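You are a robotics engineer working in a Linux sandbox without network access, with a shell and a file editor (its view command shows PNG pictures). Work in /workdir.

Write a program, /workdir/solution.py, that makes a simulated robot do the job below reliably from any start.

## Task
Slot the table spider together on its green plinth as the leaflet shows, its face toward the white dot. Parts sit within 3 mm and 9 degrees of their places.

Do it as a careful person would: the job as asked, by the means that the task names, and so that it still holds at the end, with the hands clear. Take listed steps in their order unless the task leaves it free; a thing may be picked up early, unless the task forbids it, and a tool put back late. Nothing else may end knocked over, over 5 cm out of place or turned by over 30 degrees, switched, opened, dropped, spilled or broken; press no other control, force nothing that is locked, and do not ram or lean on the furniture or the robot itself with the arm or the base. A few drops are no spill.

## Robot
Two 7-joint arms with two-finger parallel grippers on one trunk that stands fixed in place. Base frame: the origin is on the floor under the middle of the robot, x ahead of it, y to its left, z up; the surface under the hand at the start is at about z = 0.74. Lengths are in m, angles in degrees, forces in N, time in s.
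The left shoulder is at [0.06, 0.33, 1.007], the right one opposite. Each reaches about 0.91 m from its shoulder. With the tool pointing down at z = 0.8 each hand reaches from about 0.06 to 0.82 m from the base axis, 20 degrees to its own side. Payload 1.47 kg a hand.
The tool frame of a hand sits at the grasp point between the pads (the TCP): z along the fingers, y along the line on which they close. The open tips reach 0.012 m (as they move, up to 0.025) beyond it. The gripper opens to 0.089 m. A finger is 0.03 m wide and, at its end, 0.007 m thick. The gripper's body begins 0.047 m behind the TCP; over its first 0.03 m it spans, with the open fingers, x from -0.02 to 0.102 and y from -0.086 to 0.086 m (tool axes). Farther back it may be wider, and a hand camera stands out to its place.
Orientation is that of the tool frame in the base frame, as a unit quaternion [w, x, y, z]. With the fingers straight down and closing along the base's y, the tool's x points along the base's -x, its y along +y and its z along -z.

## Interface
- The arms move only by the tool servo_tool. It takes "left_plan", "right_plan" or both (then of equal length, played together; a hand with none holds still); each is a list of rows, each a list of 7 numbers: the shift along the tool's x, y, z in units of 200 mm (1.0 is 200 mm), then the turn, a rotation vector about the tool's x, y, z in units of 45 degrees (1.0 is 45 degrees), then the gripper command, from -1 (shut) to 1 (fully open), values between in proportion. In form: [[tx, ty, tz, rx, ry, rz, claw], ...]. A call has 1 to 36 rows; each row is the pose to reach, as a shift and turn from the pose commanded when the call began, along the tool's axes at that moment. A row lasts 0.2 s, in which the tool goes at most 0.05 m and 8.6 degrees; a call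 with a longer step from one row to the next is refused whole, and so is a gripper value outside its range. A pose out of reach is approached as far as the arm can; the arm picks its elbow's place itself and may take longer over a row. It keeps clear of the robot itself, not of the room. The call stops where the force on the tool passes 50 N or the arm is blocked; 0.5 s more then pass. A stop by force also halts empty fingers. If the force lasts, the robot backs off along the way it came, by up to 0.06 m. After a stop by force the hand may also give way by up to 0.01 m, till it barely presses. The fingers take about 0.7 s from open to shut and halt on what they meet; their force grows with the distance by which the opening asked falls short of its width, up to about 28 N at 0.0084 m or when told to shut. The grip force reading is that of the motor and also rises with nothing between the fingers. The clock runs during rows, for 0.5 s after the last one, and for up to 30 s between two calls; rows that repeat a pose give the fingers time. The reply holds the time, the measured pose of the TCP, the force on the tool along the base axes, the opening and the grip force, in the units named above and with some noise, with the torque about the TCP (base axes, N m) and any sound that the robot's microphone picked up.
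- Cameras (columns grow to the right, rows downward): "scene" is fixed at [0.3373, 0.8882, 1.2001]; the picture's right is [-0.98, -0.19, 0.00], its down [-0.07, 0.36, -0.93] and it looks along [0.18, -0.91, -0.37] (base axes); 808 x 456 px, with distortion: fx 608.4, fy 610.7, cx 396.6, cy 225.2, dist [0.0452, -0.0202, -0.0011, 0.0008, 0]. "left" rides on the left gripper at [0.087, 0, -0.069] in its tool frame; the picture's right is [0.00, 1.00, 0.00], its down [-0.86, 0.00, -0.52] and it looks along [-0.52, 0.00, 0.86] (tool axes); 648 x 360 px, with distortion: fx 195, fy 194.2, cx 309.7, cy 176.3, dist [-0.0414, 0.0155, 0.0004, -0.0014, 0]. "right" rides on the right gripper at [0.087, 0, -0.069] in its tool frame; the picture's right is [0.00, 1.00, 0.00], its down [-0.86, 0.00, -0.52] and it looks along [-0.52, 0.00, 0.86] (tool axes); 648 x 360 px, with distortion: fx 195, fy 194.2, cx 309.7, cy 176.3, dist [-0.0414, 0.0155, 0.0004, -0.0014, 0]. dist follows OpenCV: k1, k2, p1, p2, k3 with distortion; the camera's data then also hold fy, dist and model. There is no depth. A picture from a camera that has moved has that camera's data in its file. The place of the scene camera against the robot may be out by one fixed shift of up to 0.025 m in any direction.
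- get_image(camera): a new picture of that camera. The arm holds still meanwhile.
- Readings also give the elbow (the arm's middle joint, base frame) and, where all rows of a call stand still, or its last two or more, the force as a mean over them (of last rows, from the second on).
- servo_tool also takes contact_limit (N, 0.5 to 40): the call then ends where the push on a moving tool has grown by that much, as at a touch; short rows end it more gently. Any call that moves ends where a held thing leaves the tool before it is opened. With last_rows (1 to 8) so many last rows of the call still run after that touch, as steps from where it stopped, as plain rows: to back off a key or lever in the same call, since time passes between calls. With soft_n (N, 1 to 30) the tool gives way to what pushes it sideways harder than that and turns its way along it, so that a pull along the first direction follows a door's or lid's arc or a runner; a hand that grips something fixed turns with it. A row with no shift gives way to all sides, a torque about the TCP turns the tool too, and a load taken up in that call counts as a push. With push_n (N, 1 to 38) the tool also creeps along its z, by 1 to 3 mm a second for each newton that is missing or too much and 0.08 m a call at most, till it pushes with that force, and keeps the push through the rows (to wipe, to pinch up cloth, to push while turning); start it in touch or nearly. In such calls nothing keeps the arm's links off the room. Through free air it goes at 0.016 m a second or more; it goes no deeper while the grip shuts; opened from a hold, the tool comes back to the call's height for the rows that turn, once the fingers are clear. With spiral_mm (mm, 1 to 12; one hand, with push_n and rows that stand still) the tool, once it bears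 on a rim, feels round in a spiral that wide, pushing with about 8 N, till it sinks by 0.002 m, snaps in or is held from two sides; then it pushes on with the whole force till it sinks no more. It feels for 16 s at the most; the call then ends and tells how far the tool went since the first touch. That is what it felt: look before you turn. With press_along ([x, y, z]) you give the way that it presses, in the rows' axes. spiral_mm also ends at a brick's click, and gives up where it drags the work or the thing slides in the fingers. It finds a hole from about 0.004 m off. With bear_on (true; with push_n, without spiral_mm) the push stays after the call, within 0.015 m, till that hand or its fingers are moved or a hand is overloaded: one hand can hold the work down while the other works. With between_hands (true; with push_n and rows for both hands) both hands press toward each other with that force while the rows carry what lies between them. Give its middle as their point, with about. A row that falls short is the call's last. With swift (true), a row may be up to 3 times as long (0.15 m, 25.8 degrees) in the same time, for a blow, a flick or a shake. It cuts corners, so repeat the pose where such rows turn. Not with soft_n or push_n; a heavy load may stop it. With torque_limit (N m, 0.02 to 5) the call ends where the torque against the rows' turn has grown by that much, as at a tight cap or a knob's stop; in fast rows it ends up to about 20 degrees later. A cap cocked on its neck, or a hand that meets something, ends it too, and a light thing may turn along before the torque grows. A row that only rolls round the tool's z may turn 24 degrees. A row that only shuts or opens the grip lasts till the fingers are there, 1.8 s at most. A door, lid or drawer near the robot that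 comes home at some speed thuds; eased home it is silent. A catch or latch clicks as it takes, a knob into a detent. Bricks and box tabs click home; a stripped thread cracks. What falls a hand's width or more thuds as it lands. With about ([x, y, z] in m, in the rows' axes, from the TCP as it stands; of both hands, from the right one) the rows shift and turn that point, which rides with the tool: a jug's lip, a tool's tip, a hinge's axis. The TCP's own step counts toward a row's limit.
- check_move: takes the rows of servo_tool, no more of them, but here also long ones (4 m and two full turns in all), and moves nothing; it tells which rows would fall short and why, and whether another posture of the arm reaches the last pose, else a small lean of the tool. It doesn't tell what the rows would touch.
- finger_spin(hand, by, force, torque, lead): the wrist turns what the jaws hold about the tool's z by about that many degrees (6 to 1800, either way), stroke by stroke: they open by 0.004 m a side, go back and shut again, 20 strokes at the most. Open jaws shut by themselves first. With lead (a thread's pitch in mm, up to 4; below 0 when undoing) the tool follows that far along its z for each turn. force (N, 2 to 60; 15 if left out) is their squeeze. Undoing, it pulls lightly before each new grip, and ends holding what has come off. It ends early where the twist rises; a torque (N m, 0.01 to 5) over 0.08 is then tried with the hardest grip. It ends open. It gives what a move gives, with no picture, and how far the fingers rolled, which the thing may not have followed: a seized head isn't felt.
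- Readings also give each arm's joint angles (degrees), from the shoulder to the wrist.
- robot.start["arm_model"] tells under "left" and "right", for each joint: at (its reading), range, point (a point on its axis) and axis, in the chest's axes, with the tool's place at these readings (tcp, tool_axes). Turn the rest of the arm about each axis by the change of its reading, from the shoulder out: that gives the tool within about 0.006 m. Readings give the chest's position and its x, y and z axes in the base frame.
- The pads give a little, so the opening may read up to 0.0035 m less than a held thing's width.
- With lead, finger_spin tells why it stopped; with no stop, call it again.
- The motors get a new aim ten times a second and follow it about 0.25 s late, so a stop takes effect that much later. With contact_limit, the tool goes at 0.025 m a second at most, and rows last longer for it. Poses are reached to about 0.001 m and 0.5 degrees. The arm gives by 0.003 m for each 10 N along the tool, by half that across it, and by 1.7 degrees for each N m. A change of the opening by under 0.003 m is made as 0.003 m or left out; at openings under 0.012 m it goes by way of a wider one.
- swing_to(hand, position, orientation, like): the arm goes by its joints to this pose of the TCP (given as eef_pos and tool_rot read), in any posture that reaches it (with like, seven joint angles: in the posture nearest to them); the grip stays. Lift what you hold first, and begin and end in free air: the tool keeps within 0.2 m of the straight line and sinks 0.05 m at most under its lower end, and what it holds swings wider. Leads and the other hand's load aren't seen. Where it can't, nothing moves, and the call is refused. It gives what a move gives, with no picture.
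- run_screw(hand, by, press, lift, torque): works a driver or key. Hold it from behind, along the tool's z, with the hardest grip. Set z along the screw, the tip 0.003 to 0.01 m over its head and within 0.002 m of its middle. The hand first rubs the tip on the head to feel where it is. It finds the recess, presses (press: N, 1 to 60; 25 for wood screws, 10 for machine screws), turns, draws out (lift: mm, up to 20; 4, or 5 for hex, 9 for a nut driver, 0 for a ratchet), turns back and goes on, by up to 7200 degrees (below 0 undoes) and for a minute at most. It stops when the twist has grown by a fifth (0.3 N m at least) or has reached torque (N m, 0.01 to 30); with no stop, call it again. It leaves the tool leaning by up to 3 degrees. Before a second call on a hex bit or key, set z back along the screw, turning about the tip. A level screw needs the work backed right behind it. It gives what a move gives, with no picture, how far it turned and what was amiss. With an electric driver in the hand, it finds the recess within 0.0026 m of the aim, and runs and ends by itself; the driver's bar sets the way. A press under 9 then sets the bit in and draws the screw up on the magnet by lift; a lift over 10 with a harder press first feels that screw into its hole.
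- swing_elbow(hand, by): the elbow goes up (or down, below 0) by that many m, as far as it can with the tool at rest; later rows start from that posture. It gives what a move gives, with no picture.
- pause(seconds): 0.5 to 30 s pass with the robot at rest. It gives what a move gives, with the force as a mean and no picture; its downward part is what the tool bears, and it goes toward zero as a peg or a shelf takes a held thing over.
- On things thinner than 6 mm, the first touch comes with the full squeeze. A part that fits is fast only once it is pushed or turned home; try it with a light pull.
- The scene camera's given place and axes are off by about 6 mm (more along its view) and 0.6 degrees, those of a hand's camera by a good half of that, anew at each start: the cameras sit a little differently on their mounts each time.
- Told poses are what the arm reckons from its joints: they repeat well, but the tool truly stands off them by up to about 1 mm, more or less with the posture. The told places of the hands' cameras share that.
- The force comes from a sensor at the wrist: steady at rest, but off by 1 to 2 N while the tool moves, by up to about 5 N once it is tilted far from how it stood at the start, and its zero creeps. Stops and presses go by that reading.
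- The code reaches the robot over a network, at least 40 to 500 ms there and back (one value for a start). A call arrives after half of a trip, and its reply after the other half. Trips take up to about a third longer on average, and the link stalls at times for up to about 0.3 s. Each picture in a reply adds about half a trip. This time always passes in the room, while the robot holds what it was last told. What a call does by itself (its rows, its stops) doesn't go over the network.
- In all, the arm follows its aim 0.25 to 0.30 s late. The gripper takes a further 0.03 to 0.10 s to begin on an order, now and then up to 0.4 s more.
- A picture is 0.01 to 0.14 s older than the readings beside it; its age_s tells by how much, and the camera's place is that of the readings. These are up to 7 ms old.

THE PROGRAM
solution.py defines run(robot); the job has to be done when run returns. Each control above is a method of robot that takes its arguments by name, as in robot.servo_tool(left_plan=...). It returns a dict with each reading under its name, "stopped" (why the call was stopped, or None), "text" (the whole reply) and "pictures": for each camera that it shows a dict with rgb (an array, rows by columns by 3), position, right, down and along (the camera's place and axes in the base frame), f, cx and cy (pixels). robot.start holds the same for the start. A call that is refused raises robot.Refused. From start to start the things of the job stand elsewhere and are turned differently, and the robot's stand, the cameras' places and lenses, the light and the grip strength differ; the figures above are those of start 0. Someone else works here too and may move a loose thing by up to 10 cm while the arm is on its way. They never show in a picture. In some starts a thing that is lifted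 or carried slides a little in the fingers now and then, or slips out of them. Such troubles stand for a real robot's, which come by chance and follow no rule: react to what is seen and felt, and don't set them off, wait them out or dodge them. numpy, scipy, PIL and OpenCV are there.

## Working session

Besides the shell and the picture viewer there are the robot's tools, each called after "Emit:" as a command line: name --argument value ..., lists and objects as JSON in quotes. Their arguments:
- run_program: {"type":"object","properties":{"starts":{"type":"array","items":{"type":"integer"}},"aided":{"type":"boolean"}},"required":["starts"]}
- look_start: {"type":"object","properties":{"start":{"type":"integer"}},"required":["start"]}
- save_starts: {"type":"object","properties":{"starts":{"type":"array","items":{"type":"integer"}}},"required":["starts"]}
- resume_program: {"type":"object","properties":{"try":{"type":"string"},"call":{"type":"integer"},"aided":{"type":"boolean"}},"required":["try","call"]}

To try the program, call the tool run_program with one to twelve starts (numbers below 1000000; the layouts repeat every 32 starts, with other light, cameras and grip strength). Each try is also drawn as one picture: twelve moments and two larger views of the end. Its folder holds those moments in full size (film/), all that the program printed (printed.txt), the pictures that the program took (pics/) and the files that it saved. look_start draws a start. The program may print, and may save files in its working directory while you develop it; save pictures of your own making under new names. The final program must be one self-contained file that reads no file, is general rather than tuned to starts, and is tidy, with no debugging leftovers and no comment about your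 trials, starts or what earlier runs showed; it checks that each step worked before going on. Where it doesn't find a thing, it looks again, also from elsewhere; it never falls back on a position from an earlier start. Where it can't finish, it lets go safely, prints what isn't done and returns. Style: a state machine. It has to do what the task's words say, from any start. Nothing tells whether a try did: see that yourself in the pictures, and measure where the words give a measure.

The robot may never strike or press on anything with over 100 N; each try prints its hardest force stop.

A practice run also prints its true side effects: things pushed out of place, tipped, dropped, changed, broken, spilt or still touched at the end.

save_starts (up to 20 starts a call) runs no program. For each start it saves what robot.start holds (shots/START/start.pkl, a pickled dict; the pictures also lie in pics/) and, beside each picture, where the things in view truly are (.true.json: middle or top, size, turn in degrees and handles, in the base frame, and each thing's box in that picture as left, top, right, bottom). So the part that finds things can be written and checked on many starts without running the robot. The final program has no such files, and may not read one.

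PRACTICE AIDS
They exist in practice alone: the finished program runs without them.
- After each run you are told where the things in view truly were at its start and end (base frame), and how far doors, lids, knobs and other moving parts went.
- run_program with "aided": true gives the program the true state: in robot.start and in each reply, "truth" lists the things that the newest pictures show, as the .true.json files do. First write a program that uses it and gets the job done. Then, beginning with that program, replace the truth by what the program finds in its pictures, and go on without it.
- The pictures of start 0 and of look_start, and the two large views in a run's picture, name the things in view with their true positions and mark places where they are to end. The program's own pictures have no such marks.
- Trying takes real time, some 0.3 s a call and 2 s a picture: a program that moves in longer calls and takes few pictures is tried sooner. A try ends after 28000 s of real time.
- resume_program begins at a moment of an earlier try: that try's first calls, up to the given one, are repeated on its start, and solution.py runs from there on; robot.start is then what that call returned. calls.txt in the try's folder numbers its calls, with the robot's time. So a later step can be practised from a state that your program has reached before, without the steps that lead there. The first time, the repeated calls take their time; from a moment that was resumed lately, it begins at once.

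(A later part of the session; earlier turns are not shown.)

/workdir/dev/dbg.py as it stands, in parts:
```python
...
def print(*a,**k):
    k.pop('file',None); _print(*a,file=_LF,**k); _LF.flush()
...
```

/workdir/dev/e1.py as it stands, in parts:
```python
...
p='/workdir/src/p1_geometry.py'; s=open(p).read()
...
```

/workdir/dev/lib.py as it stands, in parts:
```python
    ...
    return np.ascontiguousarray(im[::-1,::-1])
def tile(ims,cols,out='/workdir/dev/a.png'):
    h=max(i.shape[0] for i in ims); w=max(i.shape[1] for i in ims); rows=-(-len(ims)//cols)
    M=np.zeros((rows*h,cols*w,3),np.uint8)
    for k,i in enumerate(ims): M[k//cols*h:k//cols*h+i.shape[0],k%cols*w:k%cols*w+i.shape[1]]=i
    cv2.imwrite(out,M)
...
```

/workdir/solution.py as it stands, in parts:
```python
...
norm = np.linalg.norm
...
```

Emit:
run_program --starts '[2045,3109,4205,5331,6416,7514,8622,9704,10807,11924]' --aided false

```text
start 2045: the program ran to its end; ended at 887 s after 402 calls; force stops 0; side effects: none; picture: runs/032_start2045/film.png
truly, at the start (base frame, m): web plinth middle [0.582, 0.017, 0.747], turned -81.0 degrees; spider spine middle [0.66, -0.274, 0.78], turned -88.0 degrees; spider face middle [0.485, -0.284, 0.771], turned -88.0 degrees; short leg pair middle [0.471, 0.34, 0.786], turned -92.0 degrees; long leg pair middle [0.604, 0.294, 0.799], turned -92.0 degrees; long leg pair middle [0.684, 0.291, 0.799], turned -92.0 degrees; short leg pair middle [0.533, 0.257, 0.786], turned -92.0 degrees; small body disc middle [0.488, -0.364, 0.765], turned -88.0 degrees; medium body disc middle [0.482, -0.199, 0.773], turned -88.0 degrees; large body disc middle [0.565, -0.272, 0.78], turned -88.0 degrees; medium body disc middle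 [0.568, -0.367, 0.773], turned -88.0 degrees; small body disc middle [0.562, -0.187, 0.765], turned -88.0 degrees; disc rack middle [0.585, -0.276, 0.746], turned -88.0 degrees; leg rack middle [0.584, 0.295, 0.746], turned -92.0 degrees
truly, at the end (base frame, m): web plinth middle [0.581, 0.016, 0.747], turned -81.0 degrees; spider spine middle [0.582, 0.016, 0.78], turned 9.0 degrees; spider face middle [0.492, 0.002, 0.821], turned -81.0 degrees; short leg pair middle [0.512, 0.005, 0.796], turned -82.0 degrees; long leg pair middle [0.552, 0.011, 0.809], turned -81.0 degrees; long leg pair middle [0.532, 0.008, 0.809], turned -82.0 degrees; short leg pair middle [0.571, 0.015, 0.796], turned -81.0 degrees; small body disc middle [0.67, 0.029, 0.811], turned -81.0 degrees; medium body disc middle [0.65, 0.026, 0.817], turned 99.0 degrees; large body disc middle [0.631, 0.023, 0.822], turned -81.0 degrees; medium body disc middle [0.611, 0.02, 0.817], turned -81.0 degrees; small body disc middle [0.591, 0.018, 0.811], turned -81.0 degrees; leg rack middle [0.584, 0.295, 0.746], turned -92.0 degrees; disc rack middle [0.584, -0.276, 0.746], turned -88.0 degrees; red flat plug middle [0.69, -0.474, 0.745], turned -180.0 degrees; red round plug middle [0.73, -0.474, 0.746], turned 180.0 degrees
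carry: the right hand did not arrive: stopped in row 9 (right hand): the held thing left the tool; the commanded pose is now the measured one
pick_up: something is in the way of the fingers at the medium disc
carry: the right hand did not arrive: stopped in row 17 (right hand): the held thing left the tool; the commanded pose is now the measured one
The spider is together.

start 3109: the program ran to its end; ended at 813 s after 385 calls; force stops 0; side effects: none; picture: runs/032_start3109/film.png
truly, at the start (base frame, m): web plinth middle [0.724, -0.085, 0.747], turned -95.0 degrees; spider spine middle [0.791, -0.376, 0.78], turned -93.0 degrees; spider face middle [0.616, -0.371, 0.771], turned -93.0 degrees; short leg pair middle [0.544, 0.235, 0.786], turned -89.0 degrees; long leg pair middle [0.68, 0.196, 0.799], turned -89.0 degrees; long leg pair middle [0.76, 0.197, 0.799], turned -89.0 degrees; short leg pair middle [0.61, 0.155, 0.786], turned -89.0 degrees; small body disc middle [0.611, -0.451, 0.765], turned -93.0 degrees; medium body disc middle [0.621, -0.286, 0.773], turned -93.0 degrees; large body disc middle [0.696, -0.366, 0.78], turned -93.0 degrees; medium body disc middle [0.691, -0.46, 0.773], turned -93.0 degrees; small body disc middle [0.701, -0.281, 0.765], turned -93.0 degrees; leg rack middle [0.66, 0.196, 0.746], turned -89.0 degrees
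truly, at the end (base frame, m): web plinth middle [0.732, -0.093, 0.747], turned -96.0 degrees; spider spine middle [0.733, -0.093, 0.78], turned -6.0 degrees; spider face middle [0.643, -0.084, 0.821], turned -96.0 degrees; short leg pair middle [0.663, -0.086, 0.796], turned -97.0 degrees; long leg pair middle [0.703, -0.09, 0.809], turned -96.0 degrees; long leg pair middle [0.683, -0.088, 0.809], turned -97.0 degrees; short leg pair middle [0.723, -0.092, 0.796], turned -96.0 degrees; small body disc middle [0.822, -0.103, 0.811], turned -96.0 degrees; medium body disc middle [0.802, -0.1, 0.817], turned -96.0 degrees; large body disc middle [0.782, -0.098, 0.822], turned -96.0 degrees; medium body disc middle [0.762, -0.096, 0.817], turned -96.0 degrees; small body disc middle [0.743, -0.094, 0.811], turned -96.0 degrees; disc rack middle [0.689, -0.371, 0.746], turned -93.0 degrees; leg rack middle [0.66, 0.196, 0.746], turned -89.0 degrees
pick: the small disc has slipped out of the fingers
The spider is together.

start 4205: the program ran to its end; ended at 1087 s after 498 calls; force stops 0; side effects: none; picture: runs/032_start4205/film.png
truly, at the start (base frame, m): web plinth middle [0.677, -0.139, 0.747], turned -90.0 degrees; spider spine middle [0.704, -0.411, 0.78], turned -85.0 degrees; spider face middle [0.53, -0.432, 0.771], turned -85.0 degrees; short leg pair middle [0.518, 0.168, 0.786], turned -90.0 degrees; long leg pair middle [0.653, 0.128, 0.799], turned -90.0 degrees; long leg pair middle [0.733, 0.128, 0.799], turned -90.0 degrees; short leg pair middle [0.583, 0.088, 0.786], turned -90.0 degrees; small body disc middle [0.537, -0.512, 0.765], turned -85.0 degrees; medium body disc middle [0.522, -0.347, 0.773], turned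 -85.0 degrees; large body disc middle [0.609, -0.414, 0.78], turned -85.0 degrees; medium body disc middle [0.617, -0.509, 0.773], turned -85.0 degrees; small body disc middle [0.601, -0.33, 0.765], turned -85.0 degrees; leg rack middle [0.633, 0.128, 0.746], turned -90.0 degrees; disc rack middle [0.629, -0.418, 0.746], turned -85.0 degrees
truly, at the end (base frame, m): web plinth middle [0.681, -0.14, 0.747], turned -91.0 degrees; spider spine middle [0.682, -0.14, 0.78], turned 0.0 degrees; spider face middle [0.591, -0.14, 0.821], turned -90.0 degrees; short leg pair middle [0.611, -0.139, 0.796], turned -91.0 degrees; long leg pair middle [0.651, -0.14, 0.809], turned 89.0 degrees; long leg pair middle [0.631, -0.14, 0.809], turned -91.0 degrees; short leg pair middle [0.671, -0.14, 0.796], turned -91.0 degrees; small body disc middle [0.771, -0.141, 0.811], turned -90.0 degrees; medium body disc middle [0.751, -0.14, 0.817], turned -90.0 degrees; large body disc middle [0.731, -0.14, 0.822], turned -90.0 degrees; medium body disc middle [0.711, -0.14, 0.817], turned -90.0 degrees; small body disc middle [0.691, -0.14, 0.811], turned -90.0 degrees; disc rack middle [0.628, -0.418, 0.746], turned -85.0 degrees; leg rack middle [0.633, 0.128, 0.746], turned -90.0 degrees
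carry: the right hand did not arrive: stopped in row 20 (right hand): the held thing left the tool; the commanded pose is now the measured one
hand_over: the right hand did not arrive: stopped in row 13 (right hand): the held thing left the tool; the commanded pose is now the measured one
hand_over: the right hand did not arrive: stopped in row 11 (right hand): the held thing left the tool; the commanded pose is now the measured one
carry: the left hand did not arrive: stopped in row 18 (left hand): the held thing left the tool; the commanded pose is now the measured one
hand_over: cannot make out the long leg pair in the fingers
pick: the long leg pair has slipped out of the fingers
The spider is together.

start 5331: the program ran to its end; ended at 697 s after 349 calls; force stops 0; side effects: none; picture: runs/032_start5331/film.png
truly, at the start (base frame, m): web plinth middle [0.627, 0.049, 0.747], turned -93.0 degrees; spider spine middle [0.663, -0.223, 0.78], turned -91.0 degrees; spider face middle [0.488, -0.223, 0.771], turned -91.0 degrees; short leg pair middle [0.441, 0.364, 0.786], turned -90.0 degrees; long leg pair middle [0.576, 0.324, 0.799], turned -90.0 degrees; long leg pair middle [0.656, 0.323, 0.799], turned -90.0 degrees; short leg pair middle [0.505, 0.284, 0.786], turned -90.0 degrees; small body disc middle [0.486, -0.303, 0.765], turned -91.0 degrees; medium body disc middle [0.49, -0.138, 0.773], turned -91.0 degrees; large body disc middle [0.569, -0.215, 0.78], turned -91.0 degrees; medium body disc middle [0.566, -0.31, 0.773], turned -91.0 degrees; small body disc middle [0.571, -0.13, 0.765], turned -91.0 degrees; leg rack middle [0.556, 0.324, 0.746], turned -90.0 degrees; disc rack middle [0.588, -0.22, 0.746],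 turned -91.0 degrees
truly, at the end (base frame, m): web plinth middle [0.628, 0.047, 0.747], turned -93.0 degrees; spider spine middle [0.629, 0.047, 0.78], turned -3.0 degrees; spider face middle [0.538, 0.051, 0.821], turned -93.0 degrees; short leg pair middle [0.559, 0.051, 0.796], turned -93.0 degrees; long leg pair middle [0.598, 0.049, 0.809], turned -93.0 degrees; long leg pair middle [0.579, 0.05, 0.809], turned -93.0 degrees; short leg pair middle [0.618, 0.048, 0.796], turned -93.0 degrees; small body disc middle [0.718, 0.043, 0.811], turned -93.0 degrees; medium body disc middle [0.698, 0.044, 0.817], turned -93.0 degrees; large body disc middle [0.678, 0.045, 0.822], turned -93.0 degrees; medium body disc middle [0.658, 0.046, 0.817], turned -93.0 degrees; small body disc middle [0.638, 0.047, 0.811], turned -93.0 degrees; leg rack middle [0.556, 0.324, 0.746], turned -90.0 degrees; disc rack middle [0.588, -0.22, 0.746], turned -91.0 degrees; red flat plug middle [0.69, -0.424, 0.745], turned -180.0 degrees; red round plug middle [0.73, -0.424, 0.746], turned 180.0 degrees
The spider is together.

start 6416: the program ran to its end; ended at 662 s after 367 calls; force stops 0; side effects: none; picture: runs/032_start6416/film.png
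truly, at the start (base frame, m): web plinth middle [0.675, -0.04, 0.747], turned -90.0 degrees; spider spine middle [0.74, -0.307, 0.78], turned -87.0 degrees; spider face middle [0.565, -0.319, 0.771], turned -87.0 degrees; short leg pair middle [0.524, 0.262, 0.786], turned -90.0 degrees; long leg pair middle [0.659, 0.223, 0.799], turned -90.0 degrees; long leg pair middle [0.739, 0.223, 0.799], turned -90.0 degrees; short leg pair middle [0.589, 0.183, 0.786], turned -90.0 degrees; small body disc middle [0.569, -0.399, 0.765], turned -87.0 degrees; medium body disc middle [0.561, -0.234, 0.773], turned -87.0 degrees; large body disc middle [0.644, -0.306, 0.78], turned -87.0 degrees; medium body disc middle [0.649, -0.401, 0.773], turned -87.0 degrees; small body disc middle [0.641, -0.221, 0.765], turned -87.0 degrees; leg rack middle [0.639, 0.223, 0.746], turned -90.0 degrees; disc rack middle [0.665, -0.31, 0.746], turned -87.0 degrees
truly, at the end (base frame, m): web plinth middle [0.686, -0.043, 0.747], turned -90.0 degrees; spider spine middle [0.686, -0.043, 0.78], turned -1.0 degrees; spider face middle [0.596, -0.042, 0.821], turned -91.0 degrees; short leg pair middle [0.616, -0.042, 0.796], turned -91.0 degrees; long leg pair middle [0.656, -0.042, 0.809], turned -91.0 degrees; long leg pair middle [0.636, -0.042, 0.809], turned -91.0 degrees; short leg pair middle [0.676, -0.042, 0.796], turned -91.0 degrees; small body disc middle [0.776, -0.043, 0.811], turned -91.0 degrees; medium body disc middle [0.756, -0.043, 0.817], turned -91.0 degrees; large body disc middle [0.736, -0.043, 0.822], turned -91.0 degrees; medium body disc middle [0.716, -0.043, 0.817], turned -91.0 degrees; small body disc middle [0.696, -0.043, 0.811], turned -91.0 degrees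; disc rack middle [0.664, -0.31, 0.746], turned -87.0 degrees; leg rack middle [0.639, 0.223, 0.746], turned -89.0 degrees
The spider is together.

start 7514: the program ran to its end; ended at 838 s after 395 calls; force stops 0; side effects: none; picture: runs/032_start7514/film.png
truly, at the start (base frame, m): web plinth middle [0.572, -0.099, 0.747], turned -177.0 degrees; spider spine middle [0.696, -0.373, 0.78], turned -89.0 degrees; spider face middle [0.521, -0.38, 0.771], turned -89.0 degrees; short leg pair middle [0.478, 0.238, 0.786], turned -92.0 degrees; long leg pair middle [0.612, 0.194, 0.799], turned -92.0 degrees; long leg pair middle [0.692, 0.191, 0.799], turned -92.0 degrees; short leg pair middle [0.541, 0.156, 0.786], turned -92.0 degrees; small body disc middle [0.523, -0.46, 0.765], turned -89.0 degrees; medium body disc middle [0.52, -0.295, 0.773], turned -89.0 degrees; large body disc middle [0.601, -0.369, 0.78], turned -89.0 degrees; medium body disc middle [0.603, -0.464, 0.773], turned -89.0 degrees; small body disc middle [0.6, -0.284, 0.765], turned -89.0 degrees; leg rack middle [0.592, 0.194, 0.746], turned -92.0 degrees; disc rack middle [0.621, -0.373, 0.746], turned -89.0 degrees
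truly, at the end (base frame, m): web plinth middle [0.57, -0.1, 0.747], turned -177.0 degrees; spider spine middle [0.57, -0.1, 0.78], turned -87.0 degrees; spider face middle [0.565, -0.01, 0.821], turned 3.0 degrees; short leg pair middle [0.566, -0.03, 0.796], turned -177.0 degrees; long leg pair middle [0.568, -0.07, 0.809], turned -177.0 degrees; long leg pair middle [0.567, -0.05, 0.809], turned -177.0 degrees; short leg pair middle [0.569, -0.09, 0.796], turned -177.0 degrees; small body disc middle [0.574, -0.19, 0.811], turned -177.0 degrees; medium body disc middle [0.573, -0.17, 0.817], turned -177.0 degrees; large body disc middle [0.572, -0.15, 0.822], turned -177.0 degrees; medium body disc middle [0.571, -0.13, 0.817], turned 3.0 degrees; small body disc middle [0.57, -0.11, 0.811], turned 3.0 degrees; disc rack middle [0.621, -0.373, 0.746], turned -89.0 degrees; leg rack middle [0.592, 0.194, 0.746], turned -92.0 degrees; red flat plug middle [0.69, -0.574, 0.745], turned -180.0 degrees
carry: the right hand did not arrive: stopped in row 9 (right hand): the held thing left the tool; the commanded pose is now the measured one
seat: the medium disc stopped 28 mm over its seat
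The spider is together.

start 8622: the program ran to its end; ended at 669 s after 355 calls; force stops 0; side effects: none; picture: runs/032_start8622/film.png
truly, at the start (base frame, m): web plinth middle [0.665, 0.003, 0.747], turned -86.0 degrees; spider spine middle [0.71, -0.265, 0.78], turned -90.0 degrees; spider face middle [0.535, -0.27, 0.771], turned -90.0 degrees; short leg pair middle [0.527, 0.323, 0.786], turned -89.0 degrees; long leg pair middle [0.663, 0.286, 0.799], turned -89.0 degrees; long leg pair middle [0.743, 0.287, 0.799], turned -89.0 degrees; short leg pair middle [0.593, 0.244, 0.786], turned -89.0 degrees; small body disc middle [0.535, -0.35, 0.765], turned -90.0 degrees; medium body disc middle [0.535, -0.185, 0.773], turned -90.0 degrees; large body disc middle [0.615, -0.26, 0.78], turned -90.0 degrees; medium body disc middle [0.615, -0.355, 0.773], turned -90.0 degrees; small body disc middle [0.615, -0.175, 0.765], turned -90.0 degrees; leg rack middle [0.643, 0.285, 0.746], turned -89.0 degrees; disc rack middle [0.635, -0.265, 0.746], turned -90.0 degrees
truly, at the end (base frame, m): web plinth middle [0.672, 0.004, 0.747], turned -85.0 degrees; spider spine middle [0.673, 0.004, 0.78], turned 5.0 degrees; spider face middle [0.582, -0.004, 0.821], turned -85.0 degrees; short leg pair middle [0.602, -0.002, 0.796], turned -85.0 degrees; long leg pair middle [0.642, 0.001, 0.809], turned -85.0 degrees; long leg pair middle [0.622, 0.0, 0.809], turned -85.0 degrees; short leg pair middle [0.662, 0.003, 0.796], turned -85.0 degrees; small body disc middle [0.762, 0.011, 0.811], turned -85.0 degrees; medium body disc middle [0.742, 0.009, 0.817], turned -85.0 degrees; large body disc middle [0.722, 0.008, 0.822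], turned -85.0 degrees; medium body disc middle [0.702, 0.006, 0.817], turned -85.0 degrees; small body disc middle [0.682, 0.005, 0.811], turned -86.0 degrees; leg rack middle [0.643, 0.285, 0.746], turned -89.0 degrees; disc rack middle [0.635, -0.265, 0.746], turned -90.0 degrees; red flat plug middle [0.74, -0.474, 0.745], turned -180.0 degrees
The spider is together.

start 9704: the program ran to its end; ended at 870 s after 403 calls; force stops 0; side effects: none; picture: runs/032_start9704/film.png
truly, at the start (base frame, m): web plinth middle [0.677, -0.151, 0.747], turned 83.0 degrees; spider spine middle [0.766, -0.424, 0.78], turned -88.0 degrees; spider face middle [0.592, -0.434, 0.771], turned -88.0 degrees; short leg pair middle [0.564, 0.165, 0.786], turned -89.0 degrees; long leg pair middle [0.7, 0.127, 0.799], turned -89.0 degrees; long leg pair middle [0.78, 0.129, 0.799], turned -89.0 degrees; short leg pair middle [0.631, 0.086, 0.786], turned -89.0 degrees; small body disc middle [0.594, -0.514, 0.765], turned -88.0 degrees; medium body disc middle [0.589, -0.349, 0.773], turned -88.0 degrees; large body disc middle [0.671, -0.422, 0.78], turned -88.0 degrees; medium body disc middle [0.674, -0.517, 0.773], turned -88.0 degrees; small body disc middle [0.669, -0.337, 0.765], turned -88.0 degrees; disc rack middle [0.691, -0.426, 0.746], turned -88.0 degrees
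truly, at the end (base frame, m): web plinth middle [0.678, -0.15, 0.747], turned 83.0 degrees; spider spine middle [0.678, -0.15, 0.78], turned 173.0 degrees; spider face middle [0.767, -0.162, 0.821], turned -98.0 degrees; short leg pair middle [0.748, -0.159, 0.796], turned -99.0 degrees; long leg pair middle [0.708, -0.154, 0.809], turned -97.0 degrees; long leg pair middle [0.728, -0.157, 0.809], turned -97.0 degrees; short leg pair middle [0.688, -0.152, 0.796], turned -96.0 degrees; small body disc middle [0.589, -0.139, 0.811], turned -97.0 degrees; medium body disc middle [0.609, -0.142, 0.817], turned -97.0 degrees; large body disc middle [0.629, -0.144, 0.822], turned -97.0 degrees; medium body disc middle [0.649, -0.147, 0.817], turned -97.0 degrees; small body disc middle [0.669, -0.149, 0.811], turned -97.0 degrees; disc rack middle [0.691, -0.426, 0.746], turned -88.0 degrees; leg rack middle [0.667, 0.128, 0.746], turned -88.0 degrees
carry: the left hand did not arrive: stopped in row 18 (left hand): the held thing left the tool; the commanded pose is now the measured one
The spider is together.

start 10807: the program ran to its end; ended at 855 s after 419 calls; force stops 0; side effects: none; picture: runs/032_start10807/film.png
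truly, at the start (base frame, m): web plinth middle [0.721, -0.086, 0.747], turned -92.0 degrees; spider spine middle [0.767, -0.356, 0.78], turned -90.0 degrees; spider face middle [0.592, -0.36, 0.771], turned -90.0 degrees; short leg pair middle [0.564, 0.231, 0.786], turned -93.0 degrees; long leg pair middle [0.698, 0.185, 0.799], turned -93.0 degrees; long leg pair middle [0.777, 0.181, 0.799], turned -93.0 degrees; short leg pair middle [0.626, 0.148, 0.786], turned -93.0 degrees; small body disc middle [0.592, -0.44, 0.765], turned -90.0 degrees; medium body disc middle [0.593, -0.275, 0.773], turned -90.0 degrees; large body disc middle [0.672, -0.35, 0.78], turned -90.0 degrees; medium body disc middle [0.672, -0.445, 0.773], turned -90.0 degrees; small body disc middle [0.673, -0.265, 0.765], turned -90.0 degrees; leg rack middle [0.678, 0.186, 0.746], turned -93.0 degrees
truly, at the end (base frame, m): web plinth middle [0.734, -0.09, 0.747], turned -92.0 degrees; spider spine middle [0.735, -0.09, 0.78], turned -2.0 degrees; spider face middle [0.644, -0.087, 0.821], turned -92.0 degrees; short leg pair middle [0.665, -0.087, 0.796], turned -92.0 degrees; long leg pair middle [0.705, -0.089, 0.809], turned -92.0 degrees; long leg pair middle [0.685, -0.088, 0.809], turned -92.0 degrees; short leg pair middle [0.725, -0.089, 0.796], turned -92.0 degrees; small body disc middle [0.824, -0.093, 0.811], turned -92.0 degrees; medium body disc middle [0.804, -0.092, 0.817], turned -92.0 degrees; large body disc middle [0.784, -0.092, 0.822], turned -92.0 degrees; medium body disc middle [0.764, -0.091, 0.817], turned -92.0 degrees; small body disc middle [0.744, -0.09, 0.811], turned -92.0 degrees; disc rack middle [0.692, -0.356, 0.746], turned -90.0 degrees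; leg rack middle [0.662, 0.186, 0.746], turned -92.0 degrees
carry: the left hand did not arrive: stopped in row 13 (left hand): the held thing left the tool; the commanded pose is now the measured one
pick_up: the fingers did not get the long leg pair
The spider is together.

start 11924: the program ran to its end; ended at 604 s after 336 calls; force stops 0; side effects: none; picture: runs/032_start11924/film.png
truly, at the start (base frame, m): web plinth middle [0.699, -0.047, 0.747], turned 84.0 degrees; spider spine middle [0.7, -0.328, 0.78], turned -90.0 degrees; spider face middle [0.525, -0.332, 0.771], turned -90.0 degrees; short leg pair middle [0.496, 0.279, 0.786], turned -87.0 degrees; long leg pair middle [0.633, 0.247, 0.799], turned -87.0 degrees; long leg pair middle [0.713, 0.251, 0.799], turned -87.0 degrees; short leg pair middle [0.566, 0.203, 0.786], turned -87.0 degrees; small body disc middle [0.524, -0.412, 0.765], turned -90.0 degrees; medium body disc middle [0.525, -0.247, 0.773], turned -90.0 degrees; large body disc middle [0.605, -0.322, 0.78], turned -90.0 degrees; medium body disc middle [0.604, -0.417, 0.773], turned -90.0 degrees; small body disc middle [0.605, -0.237, 0.765], turned -90.0 degrees; leg rack middle [0.613, 0.246, 0.746], turned -87.0 degrees; disc rack middle [0.625, -0.327, 0.746], turned -90.0 degrees
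truly, at the end (base frame, m): web plinth middle [0.701, -0.049, 0.747], turned 84.0 degrees; spider spine middle [0.7, -0.049, 0.78], turned 174.0 degrees; spider face middle [0.79, -0.058, 0.821], turned -96.0 degrees; short leg pair middle [0.77, -0.056, 0.796], turned -96.0 degrees; long leg pair middle [0.73, -0.052, 0.809], turned -96.0 degrees; long leg pair middle [0.75, -0.054, 0.809], turned -96.0 degrees; short leg pair middle [0.71, -0.05, 0.796], turned -96.0 degrees; small body disc middle [0.611, -0.039, 0.811], turned -96.0 degrees; medium body disc middle [0.631, -0.042, 0.817], turned -96.0 degrees; large body disc middle [0.651, -0.044, 0.822], turned -96.0 degrees; medium body disc middle [0.671, -0.046, 0.817], turned -96.0 degrees; small body disc middle [0.69, -0.048, 0.811], turned -96.0 degrees; disc rack middle [0.624, -0.327, 0.746], turned -90.0 degrees; leg rack middle [0.613, 0.246, 0.746], turned -87.0 degrees
The spider is together.
```

```bash
cd /workdir; md5sum solution.py dev/final_032.py; ls runs/032_start4205 | head -20; cat > dev/chk.py <<'EOF'
import numpy as np
# true end poses as reported: plinth, then spine, face, short, long, long, short, small, medium, large, medium, small  (x y z turn; mm, degrees)
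D={2045:"581 16 747 -81;582 16 780 9;492 2 821 -81;512 5 796 -82;552 11 809 -81;532 8 809 -82;571 15 796 -81;670 29 811 -81;650 26 817 99;631 23 822 -81;611 20 817 -81;591 18 811 -81",
3109:"732 -93 747 -96;733 -93 780 -6;643 -84 821 -96;663 -86 796 -97;703 -90 809 -96;683 -88 809 -97;723 -92 796 -96;822 -103 811 -96;802 -100 817 -96;782 -98 822 -96;762 -96 817 -96;743 -94 811 -96",
4205:"681 -140 747 -91;682 -140 780 0;591 -140 821 -90;611 -139 796 -91;651 -140 809 89;631 -140 809 -91;671 -140 796 -91;771 -141 811 -90;751 -140 817 -90;731 -140 822 -90;711 -140 817 -90;691 -140 811 -90",
5331:"628 47 747 -93;629 47 780 -3;538 51 821 -93;559 51 796 -93;598 49 809 -93;579 50 809 -93;618 48 796 -93;718 43 811 -93;698 44 817 -93;678 45 822 -93;658 46 817 -93;638 47 811 -93",
6416:"686 -43 747 -90;686 -43 780 -1;596 -42 821 -91;616 -42 796 -91;656 -42 809 -91;636 -42 809 -91;676 -42 796 -91;776 -43 811 -91;756 -43 817 -91;736 -43 822 -91;716 -43 817 -91;696 -43 811 -91",
7514:"570 -100 747 -177;570 -100 780 -87;565 -10 821 3;566 -30 796 -177;568 -70 809 -177;567 -50 809 -177;569 -90 796 -177;574 -190 811 -177;573 -170 817 -177;572 -150 822 -177;571 -130 817 3;570 -110 811 3",
8622:"672 4 747 -85;673 4 780 5;582 -4 821 -85;602 -2 796 -85;642 1 809 -85;622 0 809 -85;662 3 796 -85;762 11 811 -85;742 9 817 -85;722 8 822 -85;702 6 817 -85;682 5 811 -86",
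9704:"678 -150 747 83;678 -150 780 173;767 -162 821 -98;748 -159 796 -99;708 -154 809 -97;728 -157 809 -97;688 -152 796 -96;589 -139 811 -97;609 -142 817 -97;629 -144 822 -97;649 -147 817 -97;669 -149 811 -97",
10807:"734 -90 747 -92;735 -90 780 -2;644 -87 821 -92;665 -87 796 -92;705 -89 809 -92;685 -88 809 -92;725 -89 796 -92;824 -93 811 -92;804 -92 817 -92;784 -92 822 -92;764 -91 817 -92;744 -90 811 -92",
11924:"701 -49 747 84;700 -49 780 174;790 -58 821 -96;770 -56 796 -96;730 -52 809 -96;750 -54 809 -96;710 -50 796 -96;611 -39 811 -96;631 -42 817 -96;651 -44 822 -96;671 -46 817 -96;690 -48 811 -96"}
X=np.array([0,-90,-70,-30,-50,-10,90,70,50,30,10]); Z=np.array([780,821,796,809,809,796,811,817,822,817,811])
for k,s in D.items():
    a=np.array([r.split() for r in s.split(';')],float); p,q=a[0],a[1:]; t=np.radians(p[3]+90)
    want=np.c_[p[0]+X*np.cos(t),p[1]+X*np.sin(t),Z]
    ang=np.abs((q[:,3]-p[3]+90)%180-90); ang[0]=abs((q[0,3]-p[3]-90+180)%360-180)
    print(k,'worst %.1f mm, %.0f deg'%(np.linalg.norm(q[:,:3]-want,axis=1).max(),ang.max()))
EOF
python3 dev/chk.py; for d in runs/032_*; do echo $(basename $d) slips=$(grep -cE "held thing left|slipped out" $d/printed.txt) lines=$(wc -l < $d/printed.txt); done; grep -il "warning" runs/032_*/printed.txt; python3 - <<'EOF'
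import glob,cv2,numpy as np
ims=[]
for d in sorted(glob.glob('/workdir/runs/032_*'),key=lambda d:int(d.split('start')[1])):
    im=cv2.imread(d+'/film.png'); h,w=im.shape[:2]
    ims.append(im)
print(im.shape, sorted(glob.glob(d+'/film/*'))[-4:])
EOF
```

```text
23825d168994c541b4ad33399ee33255  solution.py
23825d168994c541b4ad33399ee33255  dev/final_032.py
calls.txt
film
film.png
pics
printed.txt
solution.py
2045 worst 1.1 mm, 1 deg
3109 worst 1.1 mm, 1 deg
4205 worst 1.6 mm, 1 deg
5331 worst 1.0 mm, 0 deg
6416 worst 1.0 mm, 1 deg
7514 worst 0.7 mm, 0 deg
8622 worst 1.1 mm, 1 deg
9704 worst 1.1 mm, 2 deg
10807 worst 1.2 mm, 0 deg
11924 worst 1.1 mm, 0 deg
032_start10807 slips=1 lines=3
032_start11924 slips=0 lines=1
032_start2045 slips=2 lines=4
032_start3109 slips=1 lines=2
032_start4205 slips=5 lines=7
032_start5331 slips=0 lines=1
032_start6416 slips=0 lines=1
032_start7514 slips=1 lines=3
032_start8622 slips=0 lines=1
032_start9704 slips=1 lines=2
(1000, 1280, 3) ['/workdir/runs/032_start11924/film/08_316s.png', '/workdir/runs/032_start11924/film/09_399s.png', '/workdir/runs/032_start11924/film/10_499s.png', '/workdir/runs/032_start11924/film/11_604s.png']
```

View /workdir/runs/032_start4205/film.png

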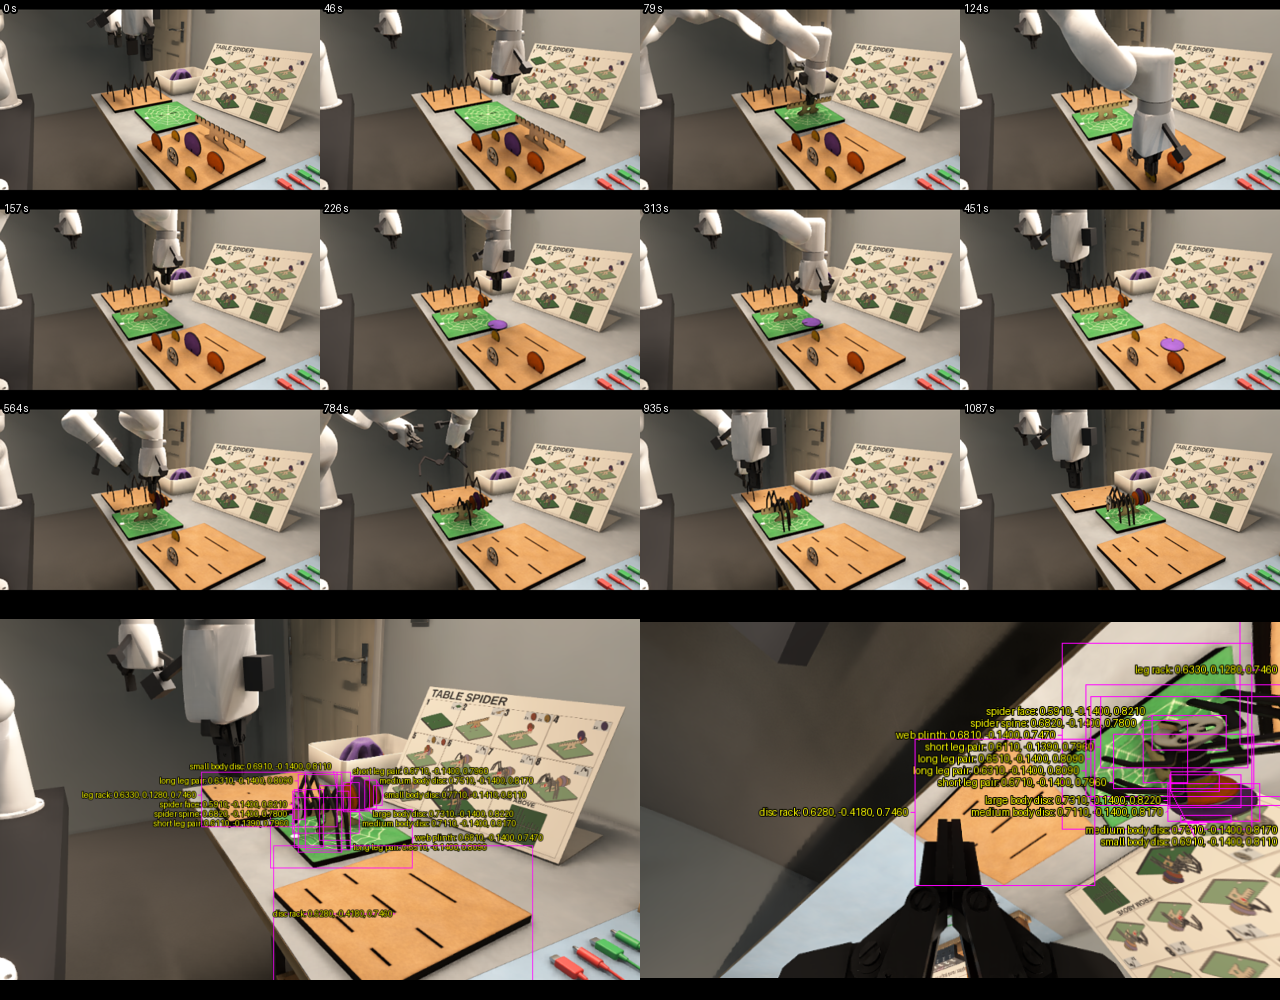

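```bash
cd /workdir; python3 - <<'EOF'
import glob,cv2,numpy as np
ims=[]
for d in sorted(glob.glob('/workdir/runs/032_*'),key=lambda d:int(d.split('start')[1])):
    im=cv2.imread(sorted(glob.glob(d+'/film/11_*'))[0]); h,w=im.shape[:2]
    im=cv2.resize(im[int(.25*h):int(.9*h),int(.25*w):int(.75*w)],(400,300),interpolation=cv2.INTER_CUBIC)
    cv2.putText(im,d.split('start')[1],(5,20),0,0.7,(255,255,255),2); ims.append(im)
ims+=[ims[0]*0]*2
cv2.imwrite('/workdir/dev/a.png',np.vstack([np.hstack(ims[i:i+4]) for i in (0,4,8)]))
EOF
cmp solution.py runs/032_start4205/solution.py && echo same file as tried
```

```text
same file as tried
```

View /workdir/dev/a.png

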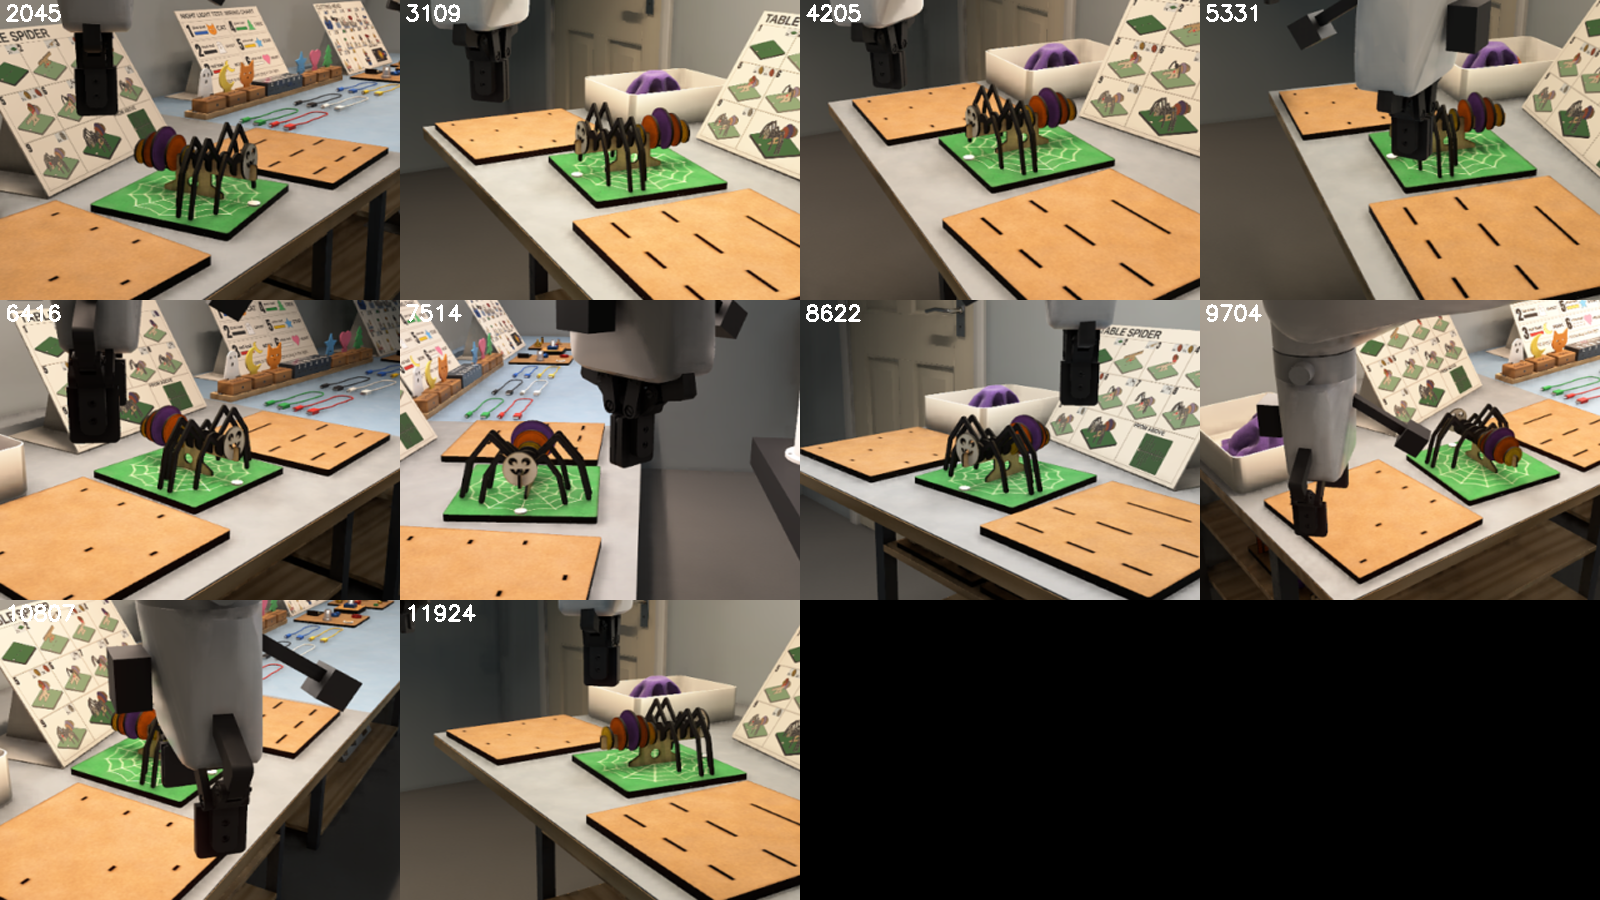

